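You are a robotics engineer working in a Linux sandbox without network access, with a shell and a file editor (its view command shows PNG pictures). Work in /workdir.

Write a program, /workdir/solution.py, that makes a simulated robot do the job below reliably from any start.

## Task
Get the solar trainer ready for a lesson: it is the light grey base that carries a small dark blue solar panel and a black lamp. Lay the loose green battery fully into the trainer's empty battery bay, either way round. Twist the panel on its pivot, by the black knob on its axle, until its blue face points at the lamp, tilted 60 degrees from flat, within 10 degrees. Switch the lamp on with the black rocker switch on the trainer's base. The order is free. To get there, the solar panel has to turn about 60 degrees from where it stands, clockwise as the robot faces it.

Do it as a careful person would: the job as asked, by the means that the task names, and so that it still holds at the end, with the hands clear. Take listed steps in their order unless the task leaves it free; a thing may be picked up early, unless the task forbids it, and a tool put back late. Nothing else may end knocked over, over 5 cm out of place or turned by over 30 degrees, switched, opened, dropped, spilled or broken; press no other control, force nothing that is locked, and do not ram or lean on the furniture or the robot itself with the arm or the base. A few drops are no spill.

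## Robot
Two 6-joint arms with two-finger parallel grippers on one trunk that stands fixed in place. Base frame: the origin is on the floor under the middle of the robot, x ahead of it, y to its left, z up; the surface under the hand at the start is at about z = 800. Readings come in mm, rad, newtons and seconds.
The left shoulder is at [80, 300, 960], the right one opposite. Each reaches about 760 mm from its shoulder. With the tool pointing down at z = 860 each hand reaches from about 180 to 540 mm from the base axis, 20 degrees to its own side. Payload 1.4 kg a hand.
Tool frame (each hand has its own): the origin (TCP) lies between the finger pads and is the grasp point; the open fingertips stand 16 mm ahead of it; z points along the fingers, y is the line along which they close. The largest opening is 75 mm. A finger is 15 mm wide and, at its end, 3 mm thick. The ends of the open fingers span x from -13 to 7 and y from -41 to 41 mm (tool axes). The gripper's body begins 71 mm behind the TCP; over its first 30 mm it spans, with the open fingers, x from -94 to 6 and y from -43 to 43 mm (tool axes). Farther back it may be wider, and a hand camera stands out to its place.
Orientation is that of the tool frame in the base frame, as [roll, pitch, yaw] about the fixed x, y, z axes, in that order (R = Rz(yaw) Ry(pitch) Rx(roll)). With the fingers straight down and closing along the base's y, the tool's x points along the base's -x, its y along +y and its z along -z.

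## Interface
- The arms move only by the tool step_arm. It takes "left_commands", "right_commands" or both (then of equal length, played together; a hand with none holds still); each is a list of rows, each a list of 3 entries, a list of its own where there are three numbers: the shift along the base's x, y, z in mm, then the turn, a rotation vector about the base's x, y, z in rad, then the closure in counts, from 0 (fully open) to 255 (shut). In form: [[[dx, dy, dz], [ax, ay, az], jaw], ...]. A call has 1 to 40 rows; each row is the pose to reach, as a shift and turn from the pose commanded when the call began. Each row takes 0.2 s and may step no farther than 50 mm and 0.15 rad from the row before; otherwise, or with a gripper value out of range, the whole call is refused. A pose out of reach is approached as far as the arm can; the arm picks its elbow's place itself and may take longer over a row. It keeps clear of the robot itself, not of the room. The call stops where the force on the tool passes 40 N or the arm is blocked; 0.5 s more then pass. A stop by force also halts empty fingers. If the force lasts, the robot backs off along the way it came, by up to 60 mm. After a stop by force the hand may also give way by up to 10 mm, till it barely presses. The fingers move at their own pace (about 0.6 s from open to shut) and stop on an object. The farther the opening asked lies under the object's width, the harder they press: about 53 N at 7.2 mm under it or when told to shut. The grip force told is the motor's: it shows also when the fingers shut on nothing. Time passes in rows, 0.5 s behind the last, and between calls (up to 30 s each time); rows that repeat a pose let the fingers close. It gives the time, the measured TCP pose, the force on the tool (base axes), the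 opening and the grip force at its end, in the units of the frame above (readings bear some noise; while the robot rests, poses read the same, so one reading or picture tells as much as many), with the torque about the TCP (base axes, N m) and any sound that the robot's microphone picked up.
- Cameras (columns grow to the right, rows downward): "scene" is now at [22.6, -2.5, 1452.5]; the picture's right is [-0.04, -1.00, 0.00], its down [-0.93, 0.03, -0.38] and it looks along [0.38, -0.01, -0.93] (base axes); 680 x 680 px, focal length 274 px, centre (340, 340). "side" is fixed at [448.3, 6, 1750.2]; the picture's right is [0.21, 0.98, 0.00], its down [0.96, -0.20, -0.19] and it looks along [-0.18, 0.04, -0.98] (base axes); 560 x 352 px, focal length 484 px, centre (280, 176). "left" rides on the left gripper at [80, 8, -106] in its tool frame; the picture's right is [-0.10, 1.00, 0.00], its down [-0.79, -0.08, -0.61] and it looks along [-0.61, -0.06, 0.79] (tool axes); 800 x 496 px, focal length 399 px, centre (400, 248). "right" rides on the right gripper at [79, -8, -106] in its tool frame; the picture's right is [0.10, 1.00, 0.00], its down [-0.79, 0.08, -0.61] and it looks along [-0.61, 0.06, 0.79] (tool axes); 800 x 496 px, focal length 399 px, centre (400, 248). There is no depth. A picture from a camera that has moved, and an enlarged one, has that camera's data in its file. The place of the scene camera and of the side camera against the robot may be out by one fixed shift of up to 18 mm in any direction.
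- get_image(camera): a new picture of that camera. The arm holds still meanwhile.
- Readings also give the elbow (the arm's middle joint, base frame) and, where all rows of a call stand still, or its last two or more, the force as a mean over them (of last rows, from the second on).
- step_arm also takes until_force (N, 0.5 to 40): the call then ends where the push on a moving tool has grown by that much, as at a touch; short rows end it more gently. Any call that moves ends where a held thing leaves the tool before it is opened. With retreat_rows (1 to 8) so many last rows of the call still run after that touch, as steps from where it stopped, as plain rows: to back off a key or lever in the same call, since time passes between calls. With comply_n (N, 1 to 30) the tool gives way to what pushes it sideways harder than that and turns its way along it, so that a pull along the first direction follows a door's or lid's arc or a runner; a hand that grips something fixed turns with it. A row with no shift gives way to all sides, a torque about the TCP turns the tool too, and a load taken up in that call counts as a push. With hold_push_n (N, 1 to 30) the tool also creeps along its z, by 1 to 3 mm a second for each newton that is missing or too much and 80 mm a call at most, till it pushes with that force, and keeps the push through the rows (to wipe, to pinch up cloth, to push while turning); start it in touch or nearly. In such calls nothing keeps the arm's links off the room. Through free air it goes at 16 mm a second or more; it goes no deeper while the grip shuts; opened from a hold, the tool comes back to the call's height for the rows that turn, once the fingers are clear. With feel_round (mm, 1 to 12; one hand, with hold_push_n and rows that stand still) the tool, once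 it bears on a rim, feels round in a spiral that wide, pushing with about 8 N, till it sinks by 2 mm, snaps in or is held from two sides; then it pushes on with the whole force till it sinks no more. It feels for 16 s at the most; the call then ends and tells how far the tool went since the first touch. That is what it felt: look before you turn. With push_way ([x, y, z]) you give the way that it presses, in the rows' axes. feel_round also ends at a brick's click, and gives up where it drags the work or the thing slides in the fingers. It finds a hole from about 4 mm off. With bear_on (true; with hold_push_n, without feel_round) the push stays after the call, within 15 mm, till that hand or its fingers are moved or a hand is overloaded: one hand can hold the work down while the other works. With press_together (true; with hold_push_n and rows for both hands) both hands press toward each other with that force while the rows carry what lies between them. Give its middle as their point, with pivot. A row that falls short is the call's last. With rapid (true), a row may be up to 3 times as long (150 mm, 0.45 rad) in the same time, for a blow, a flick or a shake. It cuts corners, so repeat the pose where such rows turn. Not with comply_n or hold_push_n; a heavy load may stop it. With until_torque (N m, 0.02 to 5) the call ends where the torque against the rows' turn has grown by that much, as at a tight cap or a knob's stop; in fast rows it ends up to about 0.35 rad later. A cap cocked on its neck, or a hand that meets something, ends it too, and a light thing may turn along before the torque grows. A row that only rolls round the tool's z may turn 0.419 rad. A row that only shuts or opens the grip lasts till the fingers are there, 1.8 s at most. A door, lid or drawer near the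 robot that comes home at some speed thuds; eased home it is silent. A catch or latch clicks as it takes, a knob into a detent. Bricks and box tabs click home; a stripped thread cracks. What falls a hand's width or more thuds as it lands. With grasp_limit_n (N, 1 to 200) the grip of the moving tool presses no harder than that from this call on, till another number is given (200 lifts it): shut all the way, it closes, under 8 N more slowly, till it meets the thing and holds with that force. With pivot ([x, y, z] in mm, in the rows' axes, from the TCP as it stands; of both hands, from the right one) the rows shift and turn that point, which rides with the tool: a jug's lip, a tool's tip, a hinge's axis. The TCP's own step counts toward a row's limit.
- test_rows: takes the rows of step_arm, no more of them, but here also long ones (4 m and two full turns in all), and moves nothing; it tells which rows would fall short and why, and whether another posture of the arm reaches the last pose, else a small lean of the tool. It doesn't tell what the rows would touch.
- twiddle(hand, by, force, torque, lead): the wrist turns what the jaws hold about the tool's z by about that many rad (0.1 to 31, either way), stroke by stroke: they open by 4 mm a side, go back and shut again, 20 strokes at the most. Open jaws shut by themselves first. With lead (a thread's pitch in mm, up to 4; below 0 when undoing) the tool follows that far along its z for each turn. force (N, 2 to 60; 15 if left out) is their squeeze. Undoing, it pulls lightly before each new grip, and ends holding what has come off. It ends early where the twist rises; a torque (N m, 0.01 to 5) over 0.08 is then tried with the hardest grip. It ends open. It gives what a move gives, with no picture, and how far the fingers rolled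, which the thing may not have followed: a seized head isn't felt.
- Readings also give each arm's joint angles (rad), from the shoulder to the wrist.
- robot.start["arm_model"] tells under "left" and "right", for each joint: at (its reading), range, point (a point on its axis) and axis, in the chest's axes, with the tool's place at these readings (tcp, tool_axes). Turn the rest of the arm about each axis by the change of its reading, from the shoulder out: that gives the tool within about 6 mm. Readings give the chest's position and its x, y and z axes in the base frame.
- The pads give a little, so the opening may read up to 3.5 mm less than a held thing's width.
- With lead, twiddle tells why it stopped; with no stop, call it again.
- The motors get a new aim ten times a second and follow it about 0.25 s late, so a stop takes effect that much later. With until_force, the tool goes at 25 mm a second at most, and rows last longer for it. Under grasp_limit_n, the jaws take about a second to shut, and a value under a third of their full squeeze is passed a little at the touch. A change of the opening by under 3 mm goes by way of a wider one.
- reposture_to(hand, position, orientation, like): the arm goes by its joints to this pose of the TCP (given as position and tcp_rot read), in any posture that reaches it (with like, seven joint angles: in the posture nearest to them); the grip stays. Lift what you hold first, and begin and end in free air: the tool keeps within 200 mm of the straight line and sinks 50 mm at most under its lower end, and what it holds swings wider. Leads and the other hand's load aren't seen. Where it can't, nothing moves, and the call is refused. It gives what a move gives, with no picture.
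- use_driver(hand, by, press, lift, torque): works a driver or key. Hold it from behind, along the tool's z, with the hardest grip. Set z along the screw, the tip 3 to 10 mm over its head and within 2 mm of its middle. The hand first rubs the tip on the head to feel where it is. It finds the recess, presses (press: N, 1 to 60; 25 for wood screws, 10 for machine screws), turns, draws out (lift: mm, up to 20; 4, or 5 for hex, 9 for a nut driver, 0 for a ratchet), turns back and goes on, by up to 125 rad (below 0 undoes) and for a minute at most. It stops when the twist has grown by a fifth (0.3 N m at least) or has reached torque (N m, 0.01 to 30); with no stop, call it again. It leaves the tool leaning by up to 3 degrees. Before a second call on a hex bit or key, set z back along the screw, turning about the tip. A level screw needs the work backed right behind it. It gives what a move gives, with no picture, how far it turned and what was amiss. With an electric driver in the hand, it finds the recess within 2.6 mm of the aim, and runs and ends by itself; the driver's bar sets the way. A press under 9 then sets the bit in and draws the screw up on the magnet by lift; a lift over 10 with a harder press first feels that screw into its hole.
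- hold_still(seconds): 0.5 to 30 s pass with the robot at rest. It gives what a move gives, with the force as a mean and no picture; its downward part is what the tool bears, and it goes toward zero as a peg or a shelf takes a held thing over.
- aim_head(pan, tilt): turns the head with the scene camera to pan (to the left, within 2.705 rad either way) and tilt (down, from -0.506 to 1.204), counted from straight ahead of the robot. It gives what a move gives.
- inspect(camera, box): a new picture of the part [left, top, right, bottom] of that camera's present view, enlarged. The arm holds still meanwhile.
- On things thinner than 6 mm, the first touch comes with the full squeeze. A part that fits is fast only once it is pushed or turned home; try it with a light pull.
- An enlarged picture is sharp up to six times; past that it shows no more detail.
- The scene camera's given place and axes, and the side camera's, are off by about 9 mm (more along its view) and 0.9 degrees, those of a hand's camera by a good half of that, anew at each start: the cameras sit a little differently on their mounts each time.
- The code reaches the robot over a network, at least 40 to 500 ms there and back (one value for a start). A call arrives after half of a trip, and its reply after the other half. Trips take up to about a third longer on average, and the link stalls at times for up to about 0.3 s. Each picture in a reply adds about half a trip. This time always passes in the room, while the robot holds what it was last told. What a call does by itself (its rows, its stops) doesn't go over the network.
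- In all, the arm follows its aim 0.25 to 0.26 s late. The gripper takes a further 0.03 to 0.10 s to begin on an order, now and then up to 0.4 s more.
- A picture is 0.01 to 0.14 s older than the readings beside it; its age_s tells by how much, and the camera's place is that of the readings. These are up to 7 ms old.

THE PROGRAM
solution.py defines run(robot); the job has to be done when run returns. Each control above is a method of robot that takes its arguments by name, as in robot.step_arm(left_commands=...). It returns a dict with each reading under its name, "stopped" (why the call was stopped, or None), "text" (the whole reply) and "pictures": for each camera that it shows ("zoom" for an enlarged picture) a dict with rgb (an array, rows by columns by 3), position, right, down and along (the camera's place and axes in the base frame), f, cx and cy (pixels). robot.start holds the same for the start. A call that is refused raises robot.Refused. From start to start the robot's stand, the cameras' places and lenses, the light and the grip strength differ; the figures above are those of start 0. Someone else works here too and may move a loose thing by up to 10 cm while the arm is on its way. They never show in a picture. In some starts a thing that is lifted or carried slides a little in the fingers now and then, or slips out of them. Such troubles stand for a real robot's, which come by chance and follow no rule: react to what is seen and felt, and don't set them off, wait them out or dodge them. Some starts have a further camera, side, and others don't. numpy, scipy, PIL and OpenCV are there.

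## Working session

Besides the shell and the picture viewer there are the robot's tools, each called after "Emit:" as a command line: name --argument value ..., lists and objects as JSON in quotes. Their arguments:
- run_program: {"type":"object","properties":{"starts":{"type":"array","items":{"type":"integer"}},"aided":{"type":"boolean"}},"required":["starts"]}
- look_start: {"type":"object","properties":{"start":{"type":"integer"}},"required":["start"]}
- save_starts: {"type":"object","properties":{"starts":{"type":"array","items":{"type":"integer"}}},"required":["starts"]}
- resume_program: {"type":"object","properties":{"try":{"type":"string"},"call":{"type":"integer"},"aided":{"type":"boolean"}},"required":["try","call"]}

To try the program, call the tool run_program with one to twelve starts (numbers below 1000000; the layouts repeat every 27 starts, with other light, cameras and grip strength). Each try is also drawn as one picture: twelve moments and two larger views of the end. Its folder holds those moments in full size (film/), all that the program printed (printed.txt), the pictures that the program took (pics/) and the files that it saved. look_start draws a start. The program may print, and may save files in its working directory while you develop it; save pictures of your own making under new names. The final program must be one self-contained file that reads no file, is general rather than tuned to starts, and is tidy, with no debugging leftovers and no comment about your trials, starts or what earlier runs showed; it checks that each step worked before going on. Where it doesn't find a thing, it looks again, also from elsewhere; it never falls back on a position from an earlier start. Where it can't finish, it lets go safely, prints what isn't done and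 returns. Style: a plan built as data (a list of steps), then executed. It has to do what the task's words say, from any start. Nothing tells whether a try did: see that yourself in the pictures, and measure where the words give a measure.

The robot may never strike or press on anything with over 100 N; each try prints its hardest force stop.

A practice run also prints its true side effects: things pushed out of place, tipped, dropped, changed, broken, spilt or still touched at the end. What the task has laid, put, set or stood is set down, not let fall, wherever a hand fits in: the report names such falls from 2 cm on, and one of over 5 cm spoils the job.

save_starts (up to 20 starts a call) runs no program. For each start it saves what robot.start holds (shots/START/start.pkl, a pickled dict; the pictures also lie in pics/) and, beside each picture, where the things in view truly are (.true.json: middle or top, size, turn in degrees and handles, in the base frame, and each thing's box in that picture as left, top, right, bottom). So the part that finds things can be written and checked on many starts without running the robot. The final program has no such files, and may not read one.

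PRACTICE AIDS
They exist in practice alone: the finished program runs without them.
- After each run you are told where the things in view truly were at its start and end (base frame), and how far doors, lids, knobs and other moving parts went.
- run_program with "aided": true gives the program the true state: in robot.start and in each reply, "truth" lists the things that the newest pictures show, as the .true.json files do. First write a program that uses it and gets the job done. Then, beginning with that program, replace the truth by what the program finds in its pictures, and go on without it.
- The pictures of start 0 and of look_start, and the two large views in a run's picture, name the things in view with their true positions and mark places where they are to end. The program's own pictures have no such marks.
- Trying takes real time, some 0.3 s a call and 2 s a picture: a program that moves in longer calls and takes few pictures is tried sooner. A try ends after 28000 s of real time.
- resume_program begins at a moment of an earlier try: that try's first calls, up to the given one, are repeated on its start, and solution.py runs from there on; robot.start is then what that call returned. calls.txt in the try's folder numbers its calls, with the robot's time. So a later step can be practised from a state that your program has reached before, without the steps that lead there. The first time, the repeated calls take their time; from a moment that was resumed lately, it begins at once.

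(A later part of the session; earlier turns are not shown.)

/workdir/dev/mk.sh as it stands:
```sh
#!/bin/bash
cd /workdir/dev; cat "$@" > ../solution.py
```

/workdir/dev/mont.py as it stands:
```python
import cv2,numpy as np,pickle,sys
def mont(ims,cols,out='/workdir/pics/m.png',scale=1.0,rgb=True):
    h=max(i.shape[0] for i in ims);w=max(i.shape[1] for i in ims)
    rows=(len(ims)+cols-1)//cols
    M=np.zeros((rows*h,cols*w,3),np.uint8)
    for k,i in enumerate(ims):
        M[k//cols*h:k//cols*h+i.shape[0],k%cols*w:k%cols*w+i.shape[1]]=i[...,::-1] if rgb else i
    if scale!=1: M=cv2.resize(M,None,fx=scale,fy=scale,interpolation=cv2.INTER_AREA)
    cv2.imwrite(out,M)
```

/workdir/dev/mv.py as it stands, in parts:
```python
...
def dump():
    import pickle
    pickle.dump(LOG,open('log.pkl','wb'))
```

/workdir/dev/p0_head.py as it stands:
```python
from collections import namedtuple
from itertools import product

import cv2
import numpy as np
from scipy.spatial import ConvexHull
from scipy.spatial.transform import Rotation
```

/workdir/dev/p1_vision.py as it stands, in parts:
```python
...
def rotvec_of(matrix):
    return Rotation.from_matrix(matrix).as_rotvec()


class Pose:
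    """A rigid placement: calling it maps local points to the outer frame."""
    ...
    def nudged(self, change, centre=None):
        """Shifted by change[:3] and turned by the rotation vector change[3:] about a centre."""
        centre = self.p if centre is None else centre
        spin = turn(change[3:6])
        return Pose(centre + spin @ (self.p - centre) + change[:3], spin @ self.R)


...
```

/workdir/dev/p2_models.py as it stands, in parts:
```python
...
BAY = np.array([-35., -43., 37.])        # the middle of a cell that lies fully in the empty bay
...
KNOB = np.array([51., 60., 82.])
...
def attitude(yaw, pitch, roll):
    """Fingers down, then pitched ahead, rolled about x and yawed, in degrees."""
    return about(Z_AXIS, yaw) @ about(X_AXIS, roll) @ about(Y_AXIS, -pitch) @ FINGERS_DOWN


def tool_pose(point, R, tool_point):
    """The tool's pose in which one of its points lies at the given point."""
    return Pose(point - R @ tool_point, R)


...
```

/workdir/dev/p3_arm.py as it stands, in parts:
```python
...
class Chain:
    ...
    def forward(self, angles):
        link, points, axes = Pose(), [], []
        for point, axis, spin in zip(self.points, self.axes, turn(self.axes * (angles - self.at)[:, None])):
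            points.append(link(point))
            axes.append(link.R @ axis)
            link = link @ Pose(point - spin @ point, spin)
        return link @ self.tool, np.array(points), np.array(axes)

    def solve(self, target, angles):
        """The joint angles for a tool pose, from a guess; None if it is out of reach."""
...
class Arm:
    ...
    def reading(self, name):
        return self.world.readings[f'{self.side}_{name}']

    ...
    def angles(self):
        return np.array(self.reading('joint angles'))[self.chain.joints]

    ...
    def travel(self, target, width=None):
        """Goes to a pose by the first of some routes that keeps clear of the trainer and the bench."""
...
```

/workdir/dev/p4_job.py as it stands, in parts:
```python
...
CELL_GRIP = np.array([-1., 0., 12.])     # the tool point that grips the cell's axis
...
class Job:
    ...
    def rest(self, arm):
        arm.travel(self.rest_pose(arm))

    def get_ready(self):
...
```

View /workdir/pics/m.png

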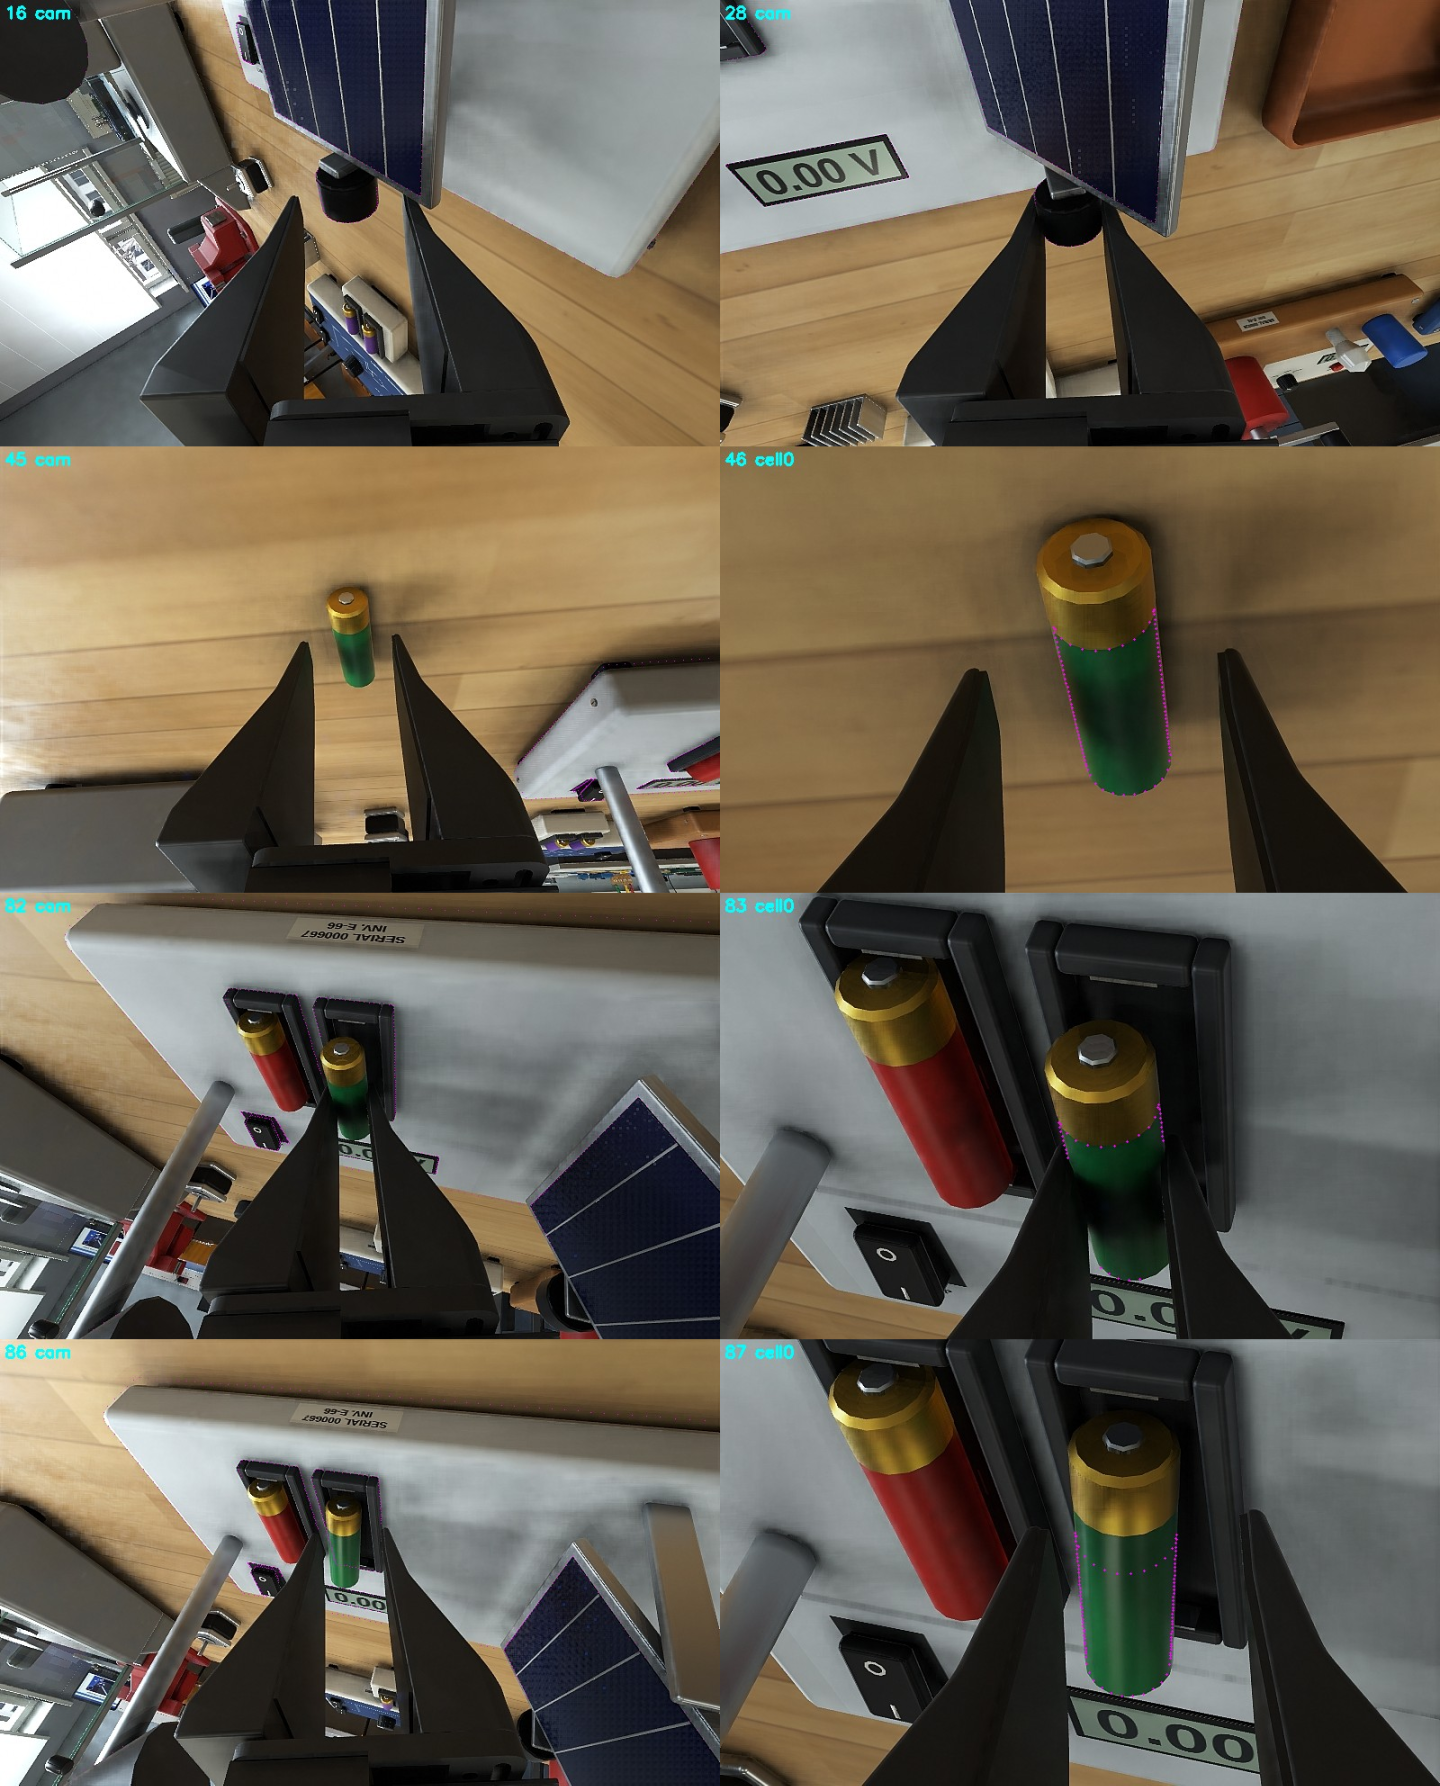

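```bash
cd /workdir/dev && cat > exp3.py <<'EOF'


def run(robot):
    import pickle
    rng = np.random.default_rng(1)
    job = Job(robot); w = job.world
    log = []
    aims = {s: a.read_pose for s, a in w.arms.items()}
    call0 = w.call
    def call(control, **k):
        r = call0(control, **k)
        if control == 'step_arm':
            for s, a in w.arms.items():
                if s + '_commands' in k:
                    row = k[s + '_commands'][-1]
                    aims[s] = aims[s].nudged(np.r_[row[0], row[1]])
                    if r['stopped']: aims[s] = a.read_pose
                    fk = a.chain.forward(a.angles)[0]; rd = a.read_pose
                    qc = a.chain.solve(Pose(aims[s].p - rd.p + fk.p, aims[s].R @ rd.R.T @ fk.R), a.angles)
                    log.append(dict(side=s, q=a.angles, qc=qc, p=rd.p, fk=fk.p, rows=len(k[s + '_commands']), F=a.reading('ft_force'), tag=TAG[0]))
        return r
    w.call = call
    TAG = ['go']
    job.get_ready()
    for arm, pose in ((job.left, tool_pose(BAY + [-110, 0, 40], attitude(0, 18, -16), CELL_GRIP)),
                      (job.left, tool_pose(KNOB + [0, 20, 90], attitude(0, 14, -30), CELL_GRIP)),
                      (job.right, Pose([-130, -200, 80], attitude(-30, 0, 30)))):
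        TAG[0] = 'go'
        arm.travel(pose)
        TAG[0] = 'walk'
        centre = arm.angles.copy(); q = centre.copy()
        for i in range(36):
            goal = centre + rng.uniform(-1, 1, 6) * np.array([.025, .025, .025, .06, .06, .06]) if i % 3 == 0 else q + rng.normal(size=6) * np.array([.006, .006, .006, .015, .015, .015])
            a, b = arm.chain.forward(q)[0], arm.chain.forward(goal)[0]
            n = 1 + int(max(np.linalg.norm(b.p - a.p) / 6, np.linalg.norm(rotvec_of(b.R @ a.R.T)) / .05))
            rows = [[((b.p - a.p) * min(1, k / n)).tolist(), (rotvec_of(b.R @ a.R.T) * min(1, k / n)).tolist(), 0] for k in range(1, n + 2)]
            w.call('step_arm', **{arm.side + '_commands': rows})
            q = goal
        TAG[0] = 'go'
        job.rest(arm)
    pickle.dump(log, open('log.pkl', 'wb'))
    print('-' * 1500)
EOF
./mk.sh p0_head.py p1_vision.py p2_models.py p3_arm.py p4_job.py exp3.py
```

```text
(no output)
```

Emit:
run_program --starts '[0,1]'

```text
start 0: the program ran to its end; ended at 170 s after 121 calls; force stops 0; side effects: none; picture: runs/007_start0/film.png
truly, at the start (base frame, mm): green cell middle [335.0, -130.0, 807.0], turned -90.0 degrees; solar trainer right cell bay top [415.0, 87.0, 830.0], turned 90.0 degrees; solar panel middle [445.0, 190.0, 882.0], turned to 0.0 degrees (shut 0.0, open 80.0); solar trainer lamp switch middle [489.0, 20.0, 835.0], turned to -7.0 degrees (shut -7.0, open 7.0); distance sensor middle [428.0, 358.0, 811.0], turned 89.0 degrees; servo middle [431.0, 426.0, 825.0], turned 92.0 degrees; rover kit tray middle [440.0, 470.0, 815.0], turned 90.0 degrees; solar trainer middle [450.0, 130.0, 896.0], turned 90.0 degrees; robot wheel middle [492.0, 454.0, 816.0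], turned 89.0 degrees; motor driver module middle [418.0, 490.0, 809.0], turned 91.0 degrees; small motor middle [504.0, 514.0, 812.0], turned 90.0 degrees; red cell middle [415.0, 53.0, 837.0], turned -90.0 degrees; small motor middle [503.0, 553.0, 812.0], turned 90.0 degrees; lab balance side door middle [630.0, -229.0, 992.0], slid to 0.0 (shut 0.0, open 108.0); purple cell middle [767.0, 124.0, 837.0], turned -90.0 degrees; stepper motor middle [690.0, -130.0, 828.0], turned 105.0 degrees
truly, at the end (base frame, mm): green cell middle [335.0, -130.0, 807.0], turned -90.0 degrees; solar trainer right cell bay top [415.0, 87.0, 830.0], turned 90.0 degrees; solar panel middle [445.0, 190.0, 882.0], turned to 0.0 degrees (shut 0.0, open 80.0); solar trainer lamp switch middle [489.0, 20.0, 835.0], turned to -7.0 degrees (shut -7.0, open 7.0); distance sensor middle [428.0, 358.0, 811.0], turned 89.0 degrees; servo middle [431.0, 426.0, 825.0], turned 92.0 degrees; motor driver module middle [418.0, 490.0, 809.0], turned 91.0 degrees; rover kit tray middle [440.0, 470.0, 815.0], turned 90.0 degrees; robot wheel middle [492.0, 454.0, 816.0], turned 89.0 degrees; small motor middle [504.0, 514.0, 812.0], turned 90.0 degrees; solar trainer middle [450.0, 130.0, 896.0], turned 90.0 degrees; small motor middle [503.0, 553.0, 812.0], turned 90.0 degrees; red cell middle [415.0, 53.0, 837.0], turned -90.0 degrees; lab balance side door middle [630.0, -229.0, 992.0], slid to 0.0 (shut 0.0, open 108.0)
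truly, parts that move: solar panel turns from 0 (shut) to 80 (open) degrees: 0 at the start, 0 to 0 on the way, 0 at the end; solar trainer lamp switch turns from -7 (shut) to 7 (open) degrees: -7 at the start, -7 to -7 on the way, -7 at the end; lab balance side door slides from 0 (shut) to 108 (open) mm: 0 at the start, 0 to 0 on the way, 0 at the end; dynamo crank turns from 0 (shut) to 360 (open) degrees: 0 at the start, 0 to 0 on the way, 0 at the end
------------------------------------------------------------------------------------------------------------------------------------------------------------------------------------------------------------------------------------------------------------------------------------------------------------------------------------------------------------------------------------------------------------------------------------------------------------------------------------------------------------------------------------------------------------------------------------------------------------------------------------------------------------------------------------------------------------------------------------------------------------------------------------------------------------------------------------------------------------------------------------------------------------------------------------------------------------------------------------------------------------------------------------------------------------------------------------------------------------------------------------------------------------------------------------------------------------------------------------------------------------------------------------------------------------------------------------------------------------------------------------------------------------------------------------------------------------------------------------------------------------------------------------------------------------

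start 1: the program crashed; ended at 110 s after 84 calls; force stops 0; side effects: none; picture: runs/007_start1/film.png
truly, at the start (base frame, mm): green cell middle [385.0, -80.0, 807.0], turned -90.0 degrees; solar trainer right cell bay top [465.0, 137.0, 830.0], turned 90.0 degrees; solar panel middle [495.0, 240.0, 882.0], turned to 0.0 degrees (shut 0.0, open 80.0); solar trainer lamp switch middle [539.0, 70.0, 835.0], turned to -7.0 degrees (shut -7.0, open 7.0); distance sensor middle [478.0, 408.0, 811.0], turned 89.0 degrees; solar trainer middle [500.0, 180.0, 896.0], turned 90.0 degrees; servo middle [481.0, 476.0, 825.0], turned 92.0 degrees; red cell middle [465.0, 103.0, 837.0], turned -90.0 degrees; rover kit tray middle [490.0, 520.0, 815.0], turned 90.0 degrees; motor driver module middle [468.0, 540.0, 809.0], turned 91.0 degrees; robot wheel middle [542.0, 504.0, 816.0], turned 89.0 degrees; small motor middle [554.0, 564.0, 812.0], turned 90.0 degrees; small motor middle [553.0, 603.0, 812.0], turned 90.0 degrees; lab balance side door middle [680.0, -179.0, 992.0], slid to 0.0 (shut 0.0, open 108.0); purple cell middle [817.0, 174.0, 837.0], turned -90.0 degrees
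truly, at the end (base frame, mm): green cell middle [385.0, -80.0, 807.0], turned -90.0 degrees; solar trainer right cell bay top [465.0, 137.0, 830.0], turned 90.0 degrees; solar panel middle [495.0, 240.0, 882.0], turned to 0.0 degrees (shut 0.0, open 80.0); solar trainer lamp switch middle [539.0, 70.0, 835.0], turned to -7.0 degrees (shut -7.0, open 7.0); distance sensor middle [478.0, 408.0, 811.0], turned 89.0 degrees; servo middle [481.0, 476.0, 825.0], turned 92.0 degrees; motor driver module middle [468.0, 540.0, 809.0], turned 91.0 degrees; rover kit tray middle [490.0, 520.0, 815.0], turned 90.0 degrees; solar trainer middle [500.0, 180.0, 896.0], turned 90.0 degrees; robot wheel middle [542.0, 504.0, 816.0], turned 89.0 degrees; red cell middle [465.0, 103.0, 837.0], turned -90.0 degrees; small motor middle [554.0, 564.0, 812.0], turned 90.0 degrees; small motor middle [553.0, 603.0, 812.0], turned 90.0 degrees; balance pan middle [679.0, -280.0, 893.0], turned 90.0 degrees
truly, parts that move: solar panel turns from 0 (shut) to 80 (open) degrees: 0 at the start, 0 to 0 on the way, 0 at the end; solar trainer lamp switch turns from -7 (shut) to 7 (open) degrees: -7 at the start, -7 to -7 on the way, -7 at the end; lab balance side door slides from 0 (shut) to 108 (open) mm: 0 at the start, 0 to 0 on the way, 0 at the end; dynamo crank turns from 0 (shut) to 360 (open) degrees: 0 at the start, 0 to 0 on the way, 0 at the end
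Traceback (most recent call last):
  File "solution.py", line 930, in run
    arm.travel(pose)
    ~~~~~~~~~~^^^^^^
  File "solution.py", line 515, in travel
    self.move(*best[1], target, step=14. if self.held else 25., step_turn=.1)
    ~~~~~~~~~^^^^^^^^^^^^^^^^^^^^^^^^^^^^^^^^^^^^^^^^^^^^^^^^^^^^^^^^^^^^^^^^
  File "solution.py", line 450, in move
    stop = self.follow(poses[1:] + poses[-1:])
  File "solution.py", line 440, in follow
    reply = self.world.call('step_arm', **{f'{self.side}_commands': rows}, **options)
  File "solution.py", line 912, in call
    r = call0(control, **k)
  File "solution.py", line 537, in call
    reply = getattr(self.robot, control)(**arguments)
Refused: -1 is not a number from 0 to 255
```

```bash
cd /workdir/dev && cat > play.py <<'EOF'
import pickle,sys,numpy as np,cv2
np.set_printoptions(precision=1,suppress=True,linewidth=200)
L=pickle.load(open(sys.argv[1],'rb'))
segs=[];cur=[]
for i,l in enumerate(L):
    if l['tag']=='walk':
        if not cur: cur=[L[i-1]]
        cur.append(l)
    elif cur: segs.append(cur);cur=[]
im=np.full((300*len(segs),300*6,3),255,np.uint8)
for si,s in enumerate(segs):
    q=np.array([l['q'] for l in s])*1000;qc=np.array([l['qc'] for l in s])*1000
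    e=qc-q;dq=np.diff(q,axis=0);dc=np.diff(qc,axis=0)
    print('seg',si,q[0]/1000*57.3)
    for j in range(6):
        up=dq[:,j]>1.5;dn=dq[:,j]<-1.5
        print(' j',j,'up n%d %.1f sd %.1f'%(up.sum(),e[1:,j][up].mean(),e[1:,j][up].std()),' dn n%d %.1f sd %.1f'%(dn.sum(),e[1:,j][dn].mean(),e[1:,j][dn].std()),' still',e[1:,j][~up&~dn].min().round(1),e[1:,j][~up&~dn].max().round(1))
        sc=4 if j<3 else 1.5
        cv2.line(im,(300*j+150,300*si),(300*j+150,300*si+299),(200,200,200));cv2.line(im,(300*j,300*si+150),(300*j+299,300*si+150),(200,200,200))
        for k in range(len(dq)): cv2.circle(im,(int(300*j+150+dq[k,j]*sc*.8),int(300*si+150-(e[k+1,j]-np.median(e[:,j]))*sc*1.5)),3,(0,0,255),-1)
cv2.imwrite('/workdir/pics/m.png',im)
EOF
python play.py ../runs/007_start0/log.pkl
```

```text
seg 0 [ 35.5   1.  127.7  28.2  87.4  37.8]
 j 0 up n14 1.1 sd 3.3  dn n16 -3.6 sd 1.7  still -3.8 3.7
 j 1 up n10 5.7 sd 3.5  dn n10 -7.6 sd 2.5  still -10.2 8.6
 j 2 up n10 3.2 sd 5.4  dn n11 -6.8 sd 3.0  still -13.1 8.0
 j 3 up n11 6.5 sd 3.6  dn n16 -6.6 sd 5.0  still -10.6 10.5
 j 4 up n15 2.7 sd 2.5  dn n18 -6.0 sd 2.7  still -3.7 3.4
 j 5 up n14 2.1 sd 1.9  dn n18 -5.6 sd 2.0  still -11.3 0.4
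seg 1 [-0.1 35.3 61.4 66.8 61.1  7.2]
 j 0 up n14 1.8 sd 1.3  dn n10 -4.2 sd 2.1  still -6.3 2.7
 j 1 up n11 10.8 sd 4.7  dn n7 -7.6 sd 5.9  still -11.6 15.3
 j 2 up n13 -2.8 sd 7.0  dn n14 -4.4 sd 7.6  still -18.5 7.5
 j 3 up n14 3.3 sd 5.9  dn n13 -2.4 sd 5.2  still -7.4 7.9
 j 4 up n12 3.7 sd 2.2  dn n16 -8.3 sd 3.1  still -7.1 4.1
 j 5 up n17 2.0 sd 3.2  dn n14 -7.3 sd 2.7  still -5.6 1.2
seg 2 [ 27.    4.4 130.7  18.9  74.6  60.8]
 j 0 up n16 0.8 sd 2.0  dn n11 -1.9 sd 4.1  still -6.5 1.9
 j 1 up n11 6.8 sd 3.8  dn n8 -7.7 sd 3.4  still -8.9 10.8
 j 2 up n12 1.2 sd 5.3  dn n12 -6.5 sd 3.1  still -6.7 3.5
 j 3 up n14 5.2 sd 5.1  dn n12 -4.3 sd 4.6  still -10.1 7.6
 j 4 up n15 4.7 sd 3.0  dn n18 -6.7 sd 3.6  still -0.8 5.6
 j 5 up n17 3.8 sd 3.5  dn n14 -6.0 sd 3.4  still -4.5 4.7
```

View /workdir/pics/m.png

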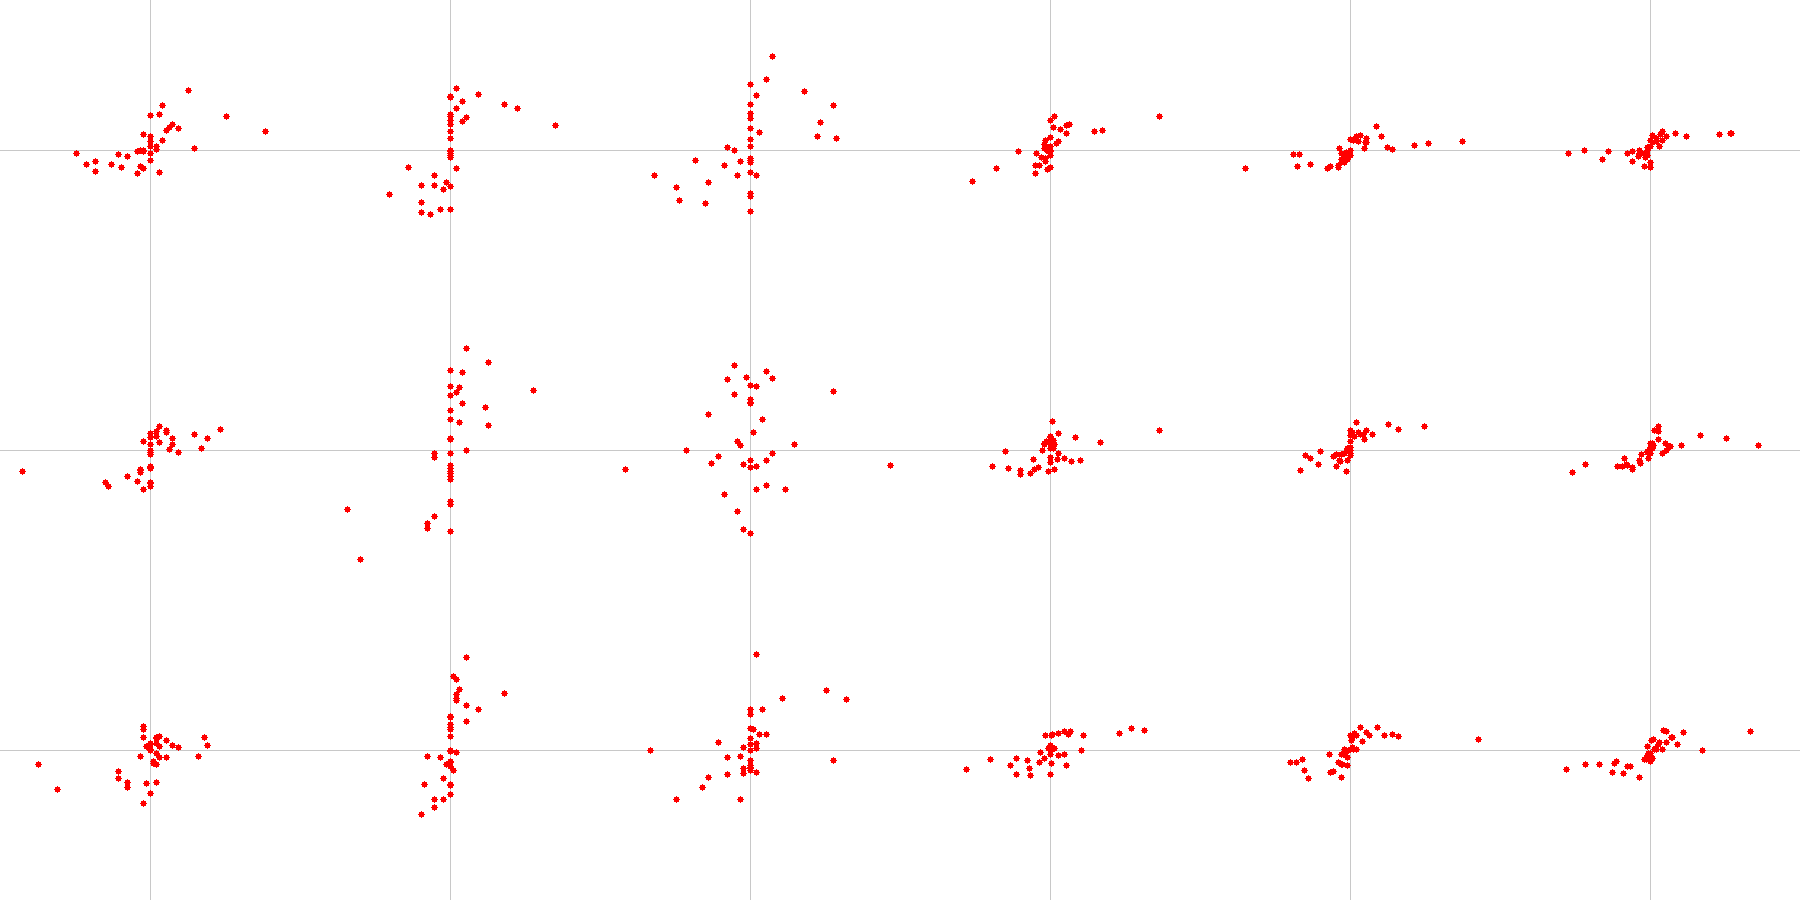

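```bash
cd /workdir/dev && cat >> play.py <<'EOF'
s=segs[0]
for a,b in zip(s,s[1:]):
    print(b['rows'],'dqc',(b['qc']-a['qc'])*1000,'dq',(b['q']-a['q'])*1000,'e',(b['qc']-b['q'])*1000,'p-fk',b['p']-b['fk'],'dp',b['p']-a['p'])
EOF
python play.py ../runs/007_start0/log.pkl | tail -36 | sed 's/  */ /g'
```

```text
3 dqc [ -0.1 20.5 -19.4 55.6 -21. -8.3] dq [ 3. 21. -23. 44. -10. -2.] e [-5.8 6.6 -9.1 5.8 -9.3 -6.3] p-fk [-0.7 -0.1 -0.6] dp [-5.6 0.4 -2.5]
2 dqc [-2. 5.4 4. 4.4 0.4 8. ] dq [-3. 2. 2. 3. -5. 2.] e [-4.9 10. -7.1 7.3 -3.9 -0.3] p-fk [ 0.1 -0.2 0.5] dp [-0.3 0.7 0. ]
2 dqc [-5.2 -1.5 -3. 8.7 -2.4 -5.7] dq [-4. 0. 0. 4. -2. -2.] e [ -6.1 8.6 -10.1 12. -4.4 -4.1] p-fk [ 0.2 -0. 0.2] dp [-0.1 1.5 -0.4]
5 dqc [ -8. -35.3 29.7 -93.8 22.2 65.1] dq [ -9. -19. 7. -65. 14. 58.] e [ -5.1 -7.8 12.7 -16.8 3.9 3.1] p-fk [-0.4 -0.2 0.1] dp [14.5 -6.9 7.5]
3 dqc [-15.9 -11.9 1.2 -8.4 1.8 1.8] dq [-17. -9. 5. -12. 3. 5.] e [ -4. -10.7 8.8 -13.2 2.7 -0.1] p-fk [-0. -0.2 0.3] dp [5.8 3.4 2.3]
3 dqc [14.4 -7.3 -4.2 31.8 12.2 12.4] dq [ 9. -9. 0. 14. 13. 9.] e [ 1.4 -9. 4.7 4.6 1.9 3.3] p-fk [-0.3 0.2 -0.3] dp [-2.9 1. 0.8]
3 dqc [ 18.4 27. -30.4 19.7 29. -62.1] dq [ 12. 9. -14. 16. 22. -55.] e [ 7.8 9. -11.7 8.3 8.9 -3.8] p-fk [-0. -0. -0.3] dp [ 0.2 1.7 -0.9]
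2 dqc [-1. -4.4 -1.4 2.2 0.7 -7.5] dq [3. 0. 0. 0. 7. 0.] e [ 3.8 4.6 -13.1 10.5 2.6 -11.3] p-fk [-0.1 -0.2 -0.1] dp [0. 0. 0.]
2 dqc [ 3.8 3.8 5.3 -15.8 11.6 -7.9] dq [ 6. 4. -3. -4. 9. -15.] e [ 1.6 4.4 -4.7 -1.3 5.2 -4.2] p-fk [ 0. -0.3 0.3] dp [ 1.2 -0.8 -0.1]
7 dqc [-26.2 19.8 35.2 43.9 -57.7 -19.9] dq [-20. 17. 26. 37. -44. -19.] e [-4.6 7.2 4.5 5.6 -8.5 -5.1] p-fk [-0.2 -0.3 -0.2] dp [-16.2 10.8 -14.1]
3 dqc [ 2. 2.8 -6.8 -16.3 2.9 -8. ] dq [ 0. 5. 0. -4. -3. -9.] e [-2.7 5.1 -2.3 -6.6 -2.6 -4.1] p-fk [ 0. 0.1 -0.1] dp [ 0.4 0.1 -1.2]
2 dqc [ 1.2 3.3 -8.4 2.3 18.8 -7. ] dq [ 0. 0. 0. -1. 14. -4.] e [ -1.5 8.4 -10.6 -3.3 2.2 -7.1] p-fk [ 0. -0.1 -0.1] dp [ 1.6 1.6 -0.4]
5 dqc [ 13.7 -17.9 -26.5 -12.1 31.8 77.9] dq [ 14. -5. -30. -11. 35. 67.] e [-1.8 -4.6 -7.2 -4.4 -1. 3.8] p-fk [-0.3 -0.4 -0. ] dp [11.4 -9.5 10.4]
2 dqc [ 1.1 -4.2 6.1 1.4 -23.4 -17.9] dq [ 0. -2. 0. 0. -16. -9.] e [-0.8 -6.8 -1.1 -3. -8.4 -5.1] p-fk [-0.1 -0.1 -0.2] dp [-1.3 -1.5 0.8]
2 dqc [ 4.4 5.5 -3.3 0. 7.1 10. ] dq [0. 2. 0. 0. 0. 2.] e [ 3.7 -3.3 -4.4 -3. -1.3 2.9] p-fk [-0.1 -0.4 0.4] dp [-0.1 -0.3 0. ]
4 dqc [-16.6 -9.8 -3.5 -53.1 -43.8 -76.1] dq [-10. -3. -5. -45. -42. -68.] e [ -2.9 -10.2 -2.9 -11.1 -3.1 -5.2] p-fk [-0.4 0.2 0. ] dp [ 7.5 -6.5 5.4]
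2 dqc [ -0.9 -0. -6.6 5.8 -10.7 10.9] dq [ 0. 0. -7. 0. -7. 8.] e [ -3.8 -10.2 -2.5 -5.3 -6.8 -2.3] p-fk [ 0.3 -0.3 0.6] dp [ 1.9 -3. 3. ]
3 dqc [ -0.4 3.8 5.7 8. -11.4 -21.4] dq [ -2. 0. 0. 0. -10. -15.] e [-2.2 -6.4 3.2 2.7 -8.3 -8.8] p-fk [ 0.2 -0.3 0.2] dp [-0.7 -0.2 -0.2]
3 dqc [ 5.6 -10.7 4.8 -13.3 63. 80.6] dq [ 4. -6. 0. 0. 54. 68.] e [ -0.6 -11.1 8. -10.6 0.7 3.8] p-fk [0.2 0.2 0.2] dp [5.1 3.3 1.1]
2 dqc [ 0.7 -0. -5.1 8.2 -12.8 10.6] dq [ 0. -5. 3. -4. -5. 10.] e [ 0.1 -6.1 -0. 1.6 -7. 4.4] p-fk [ 0. -0. 0.1] dp [-0.5 -1.4 1.1]
3 dqc [ 9. -9.1 -13.4 6.4 37.8 -14.8] dq [ 7. -9. -8. 7. 26. -5.] e [ 2.1 -6.3 -5.4 1. 4.7 -5.4] p-fk [-0.1 0.1 0.2] dp [2.4 1. 4.2]
4 dqc [-12.2 10.2 29.1 -6.2 -45.5 37.7] dq [ -7. 0. 22. -5. -33. 30.] e [-3.2 3.9 1.7 -0.3 -7.8 2.3] p-fk [-0.2 -0.1 -0.1] dp [-7. -0.5 -5.5]
2 dqc [ -3.2 1.4 -1.1 -12.9 -4.8 -15. ] dq [-4. 0. 0. -7. -7. -9.] e [-2.4 5.3 0.7 -6.2 -5.6 -3.7] p-fk [-0.4 -0.3 -0.2] dp [ 1.2 -0.6 0.5]
2 dqc [ 2.9 -6.8 -5.6 21.5 1.8 1.5] dq [2. 0. 0. 9. 0. 0.] e [-1.5 -1.6 -4.9 6.4 -3.7 -2.2] p-fk [0.1 0. 0.1] dp [-1.6 1. -0.4]
6 dqc [ 28.9 4.4 31. 15.8 -46.7 13. ] dq [ 24. 0. 27. 14. -47. 10.] e [ 3.4 2.9 -0.9 8.1 -3.5 0.7] p-fk [-0.3 -0.3 0. ] dp [-20.7 -5.4 -7.4]
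3 dqc [ 6. -3.5 -5.6 -12.9 -6.3 23.9] dq [ 4. 0. 0. -2. -7. 21.] e [ 5.4 -0.6 -6.6 -2.8 -2.8 3.6] p-fk [ 0.2 -0.3 0.2] dp [-0.7 -2.9 0.9]
3 dqc [ -6.9 0.3 -14.7 -0.7 12.6 -3.3] dq [ -2. 0. -13. 0. 5. 0.] e [ 0.4 -0.3 -8.2 -3.5 4.8 0.4] p-fk [-0.3 0.3 -0.6] dp [ 4. -0.9 2.8]
6 dqc [-23.1 9. 28.7 -25.9 91.8 -48.1] dq [-17. 2. 21. -26. 94. -40.] e [-5.6 6.7 -0.6 -3.4 2.6 -7.8] p-fk [-0.2 -0.2 0. ] dp [12.8 17.8 -7.9]
2 dqc [-1.6 -1. -0.6 2.1 0.8 3.3] dq [-2. 0. 0. 0. 0. -2.] e [-5.2 5.7 -1.2 -1.3 3.4 -2.5] p-fk [ 0. 0.1 -0.1] dp [ 0.7 0.9 -0.1]
3 dqc [-11.3 6.1 -3.5 -17.4 8. 18.8] dq [-12. 4. 0. -9. 12. 14.] e [-4.6 7.8 -4.7 -9.7 -0.6 2.3] p-fk [ 0. -0.2 0.2] dp [ 5.2 2.7 -0.4]
7 dqc [ 41.5 -24. -28.6 112.9 -96. -11.5] dq [ 36. -13. -22. 91. -87. 0.] e [ 0.9 -3.2 -11.3 12.2 -9.6 -9.1] p-fk [-0.3 -0.4 -0. ] dp [-27.6 -12.6 6.7]
3 dqc [ -6. -3.6 0.1 -24.2 2.1 -6.9] dq [-3. -1. -4. -4. -2. -5.] e [ -2.1 -5.8 -7.2 -8. -5.4 -11. ] p-fk [-0.3 -0.1 0.1] dp [ 2.3 -0.4 1.8]
3 dqc [ 8.3 4.6 -14.5 0.9 -23.2 17.4] dq [ 5. 0. -17. -5. -19. 5.] e [ 1.1 -1.2 -4.7 -2.1 -9.6 1.4] p-fk [ 0.2 -0.3 0.3] dp [ 2.8 -7.9 6.3]
7 dqc [-26.9 37.9 28.5 7.2 76.3 -40.7] dq [-23. 33. 17. 5. 65. -35.] e [-2.8 3.7 6.9 0.1 1.7 -4.3] p-fk [-0.2 0. -0. ] dp [ 4. 20.7 -17.9]
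3 dqc [ 2.7 -4.6 1.4 -21.9 29.2 -12.5] dq [ 2. 0. 2. -12. 31. -10.] e [-2. -0.9 6.2 -9.9 -0.2 -6.8] p-fk [-0.4 0.2 -0. ] dp [ 4.4 2.9 -0.8]
2 dqc [-2.3 2.5 -3.9 -3.6 -9.3 -2.4] dq [-2. 0. 0. -2. -9. -4.] e [ -2.3 1.6 2.3 -11.4 -0.5 -5.2] p-fk [-0.4 0.2 -0.2] dp [-0.2 -0.8 0.1]
```

```bash
cd /workdir/dev && cat offl.py | head -40; python - <<'EOF'
import json,glob
seen={}
for f in sorted(glob.glob('/workdir/shots/0/pics/*.true.json')+glob.glob('/workdir/shots/0/*.true.json')):
    d=json.load(open(f))
    for t in (d if isinstance(d,list) else d.get('things',[])):
        seen[t['name']]=t
for k,t in seen.items():
    if 'balance' in k or 'stepper' in k or 'tray' in k: print({a:b for a,b in t.items() if a!='box'})
print(list(seen))
EOF
python -c "
from mont import mont
import cv2
a=cv2.imread('/workdir/runs/006_start0/film/11_113s.png');print(a.shape)
b=cv2.imread('/workdir/runs/006_start0/pics/000_side.png')
mont([cv2.resize(a[130:400,330:680],None,fx=2.6,fy=2.6,interpolation=cv2.INTER_CUBIC),cv2.resize(b,None,fx=1.6,fy=1.6)],2,rgb=False)
"
```

```text
for f in('p0_head.py','p1_vision.py','p2_models.py','p3_arm.py','p4_job.py','tools.py'): exec(compile(open(f).read(),f,'exec'))
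np.set_printoptions(precision=1,suppress=True,linewidth=200)
class Fake:
    def __init__(s,n):
        s.start=pickle.load(open(f'../shots/{n}/start.pkl','rb'))
        s.T={t['name']:t for t in json.load(open(f'../shots/{n}/pics/000_scene.true.json'))['things']}
    def aim_head(s,**k): return {}
    def get_image(s,camera): return dict(pictures={camera:s.start['pictures'][camera]})
    def inspect(s,camera,box):
        p=dict(s.start['pictures'][camera]); k=p['rgb'].shape[1]/(box[2]-box[0])
        p['rgb']=cv2.resize(p['rgb'][box[1]:box[3],box[0]:box[2]],None,fx=k,fy=k,interpolation=cv2.INTER_CUBIC)
        p.update(f=p['f']*k,cx=(p['cx']-box[0])*k,cy=(p['cy']-box[1])*k); return dict(pictures=dict(zoom=p))
if __name__=='__main__':
    import time
    for n in range(0,12):
        r=Fake(n); j=Job(r); w=j.world; t=time.time()
        c=w.trainer_candidates(w.picture('scene'))
        for a in w.arms.values(): w.calibrate(a)
        print(n,c[0].p[:2],np.degrees(rotvec_of(c[0].R)[2]).round(),r.T['solar trainer']['centre'][:2],[a.mount and a.mount.p for a in w.arms.values()],round(time.time()-t,1))
    for n in range(3):
        r=Fake(n); j=Job(r); w=j.world; w.trainer=Pose([*r.T['solar trainer']['centre'][:2],800]); t=time.time()
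        def eul(R): 
            M=R@FINGERS_DOWN; a=Rotation.from_matrix(M).as_euler('ZXY',True); return np.array([a[0],-a[2],a[1]])
        g=j.knob_grip(j.left,60); print('knob',eul(g.R),j.left.survey([g],40,('knob',)),time.time()-t)
        for a in(j.left,j.right):
            t=time.time();s,g=j.cell_grip(a,Pose([-115,-260,7])); print('cell',s,eul(g.R),a.survey([g],30),time.time()-t)
{'name': 'rover kit tray', 'centre': [440.0, 470.0, 815.0], 'size': [300.0, 200.0, 30.0], 'yaw': 90.0, 'tilt': 0, 'foot_top_z': [800.0, 830.0]}
{'name': 'lab balance side door', 'centre': [630.0, -229.0, 992.0], 'handles': [[685.0, -212.0, 998.0]], 'moves': 'slides', 'axis': [-1.0, 0.0, 0.0], 'now': 0.0, 'shut_open': [0.0, 108.0]}
{'name': 'stepper motor', 'centre': [690.0, -130.0, 828.0], 'size': [42.0, 42.0, 56.0], 'yaw': 105.0, 'tilt': 0, 'foot_top_z': [800.0, 856.0]}
['green cell', 'solar trainer right cell bay', 'solar panel', 'solar trainer lamp switch', 'distance sensor', 'servo', 'rover kit tray', 'solar trainer', 'robot wheel', 'motor driver module', 'small motor', 'red cell', 'lab balance side door', 'purple cell', 'stepper motor']
(400, 640, 3)
```

View /workdir/pics/m.png

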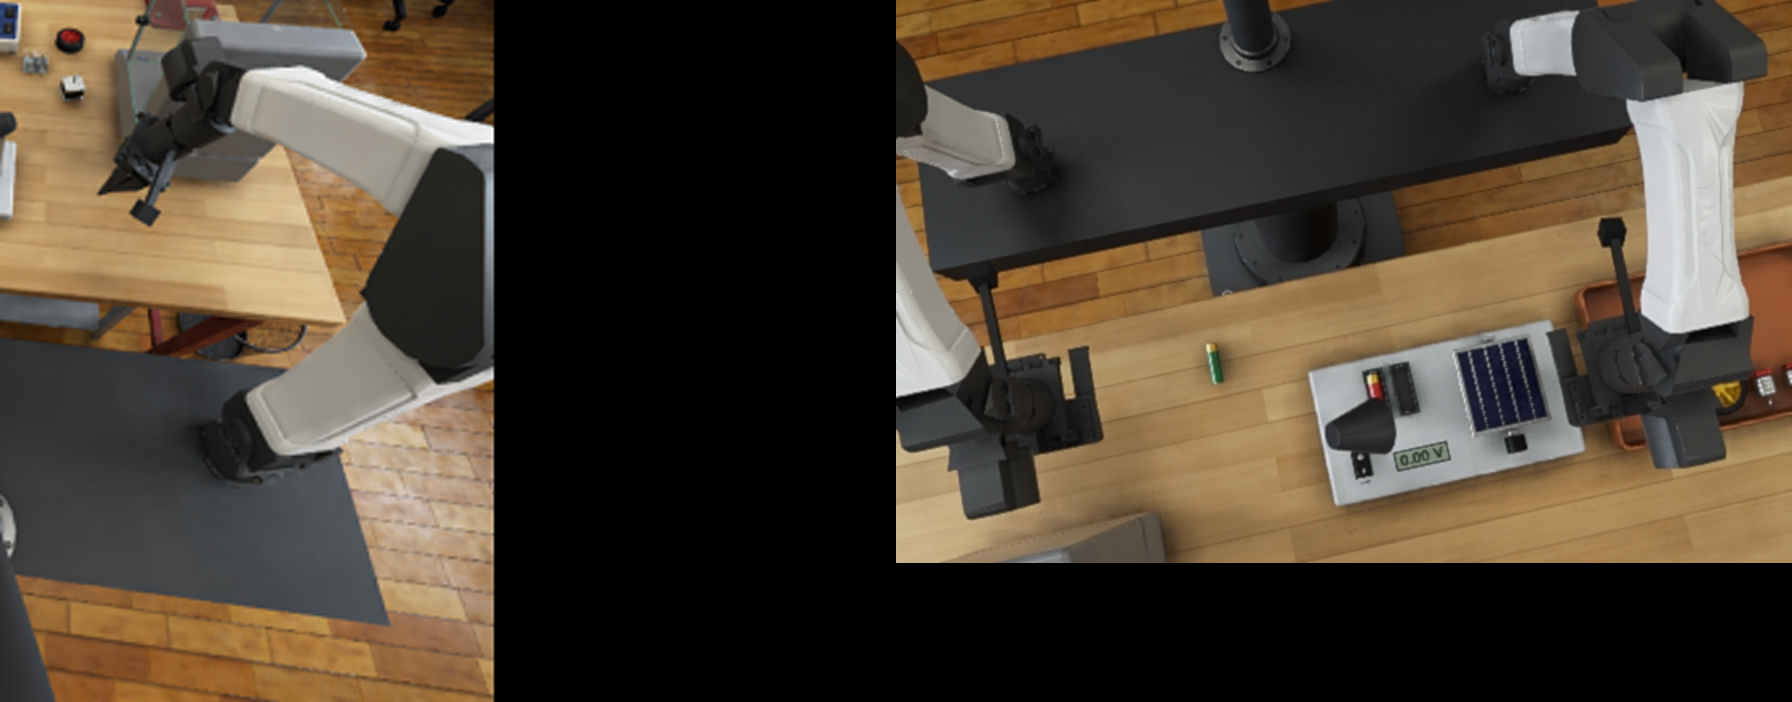

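```bash
cd /workdir/dev && python -c "
from mont import mont
import cv2
a=cv2.imread('/workdir/runs/006_start0/pics/007_scene.png')
b=cv2.imread('/workdir/runs/006_start0/pics/000_side.png')
c=cv2.imread('/workdir/runs/006_start0/pics/005_right.png')
mont([cv2.resize(a[180:420,400:680],None,fx=3,fy=3,interpolation=cv2.INTER_CUBIC),cv2.resize(b[240:352,0:280],None,fx=3,fy=3,interpolation=cv2.INTER_CUBIC)],2,rgb=False)
"
```

```text
(no output)
```

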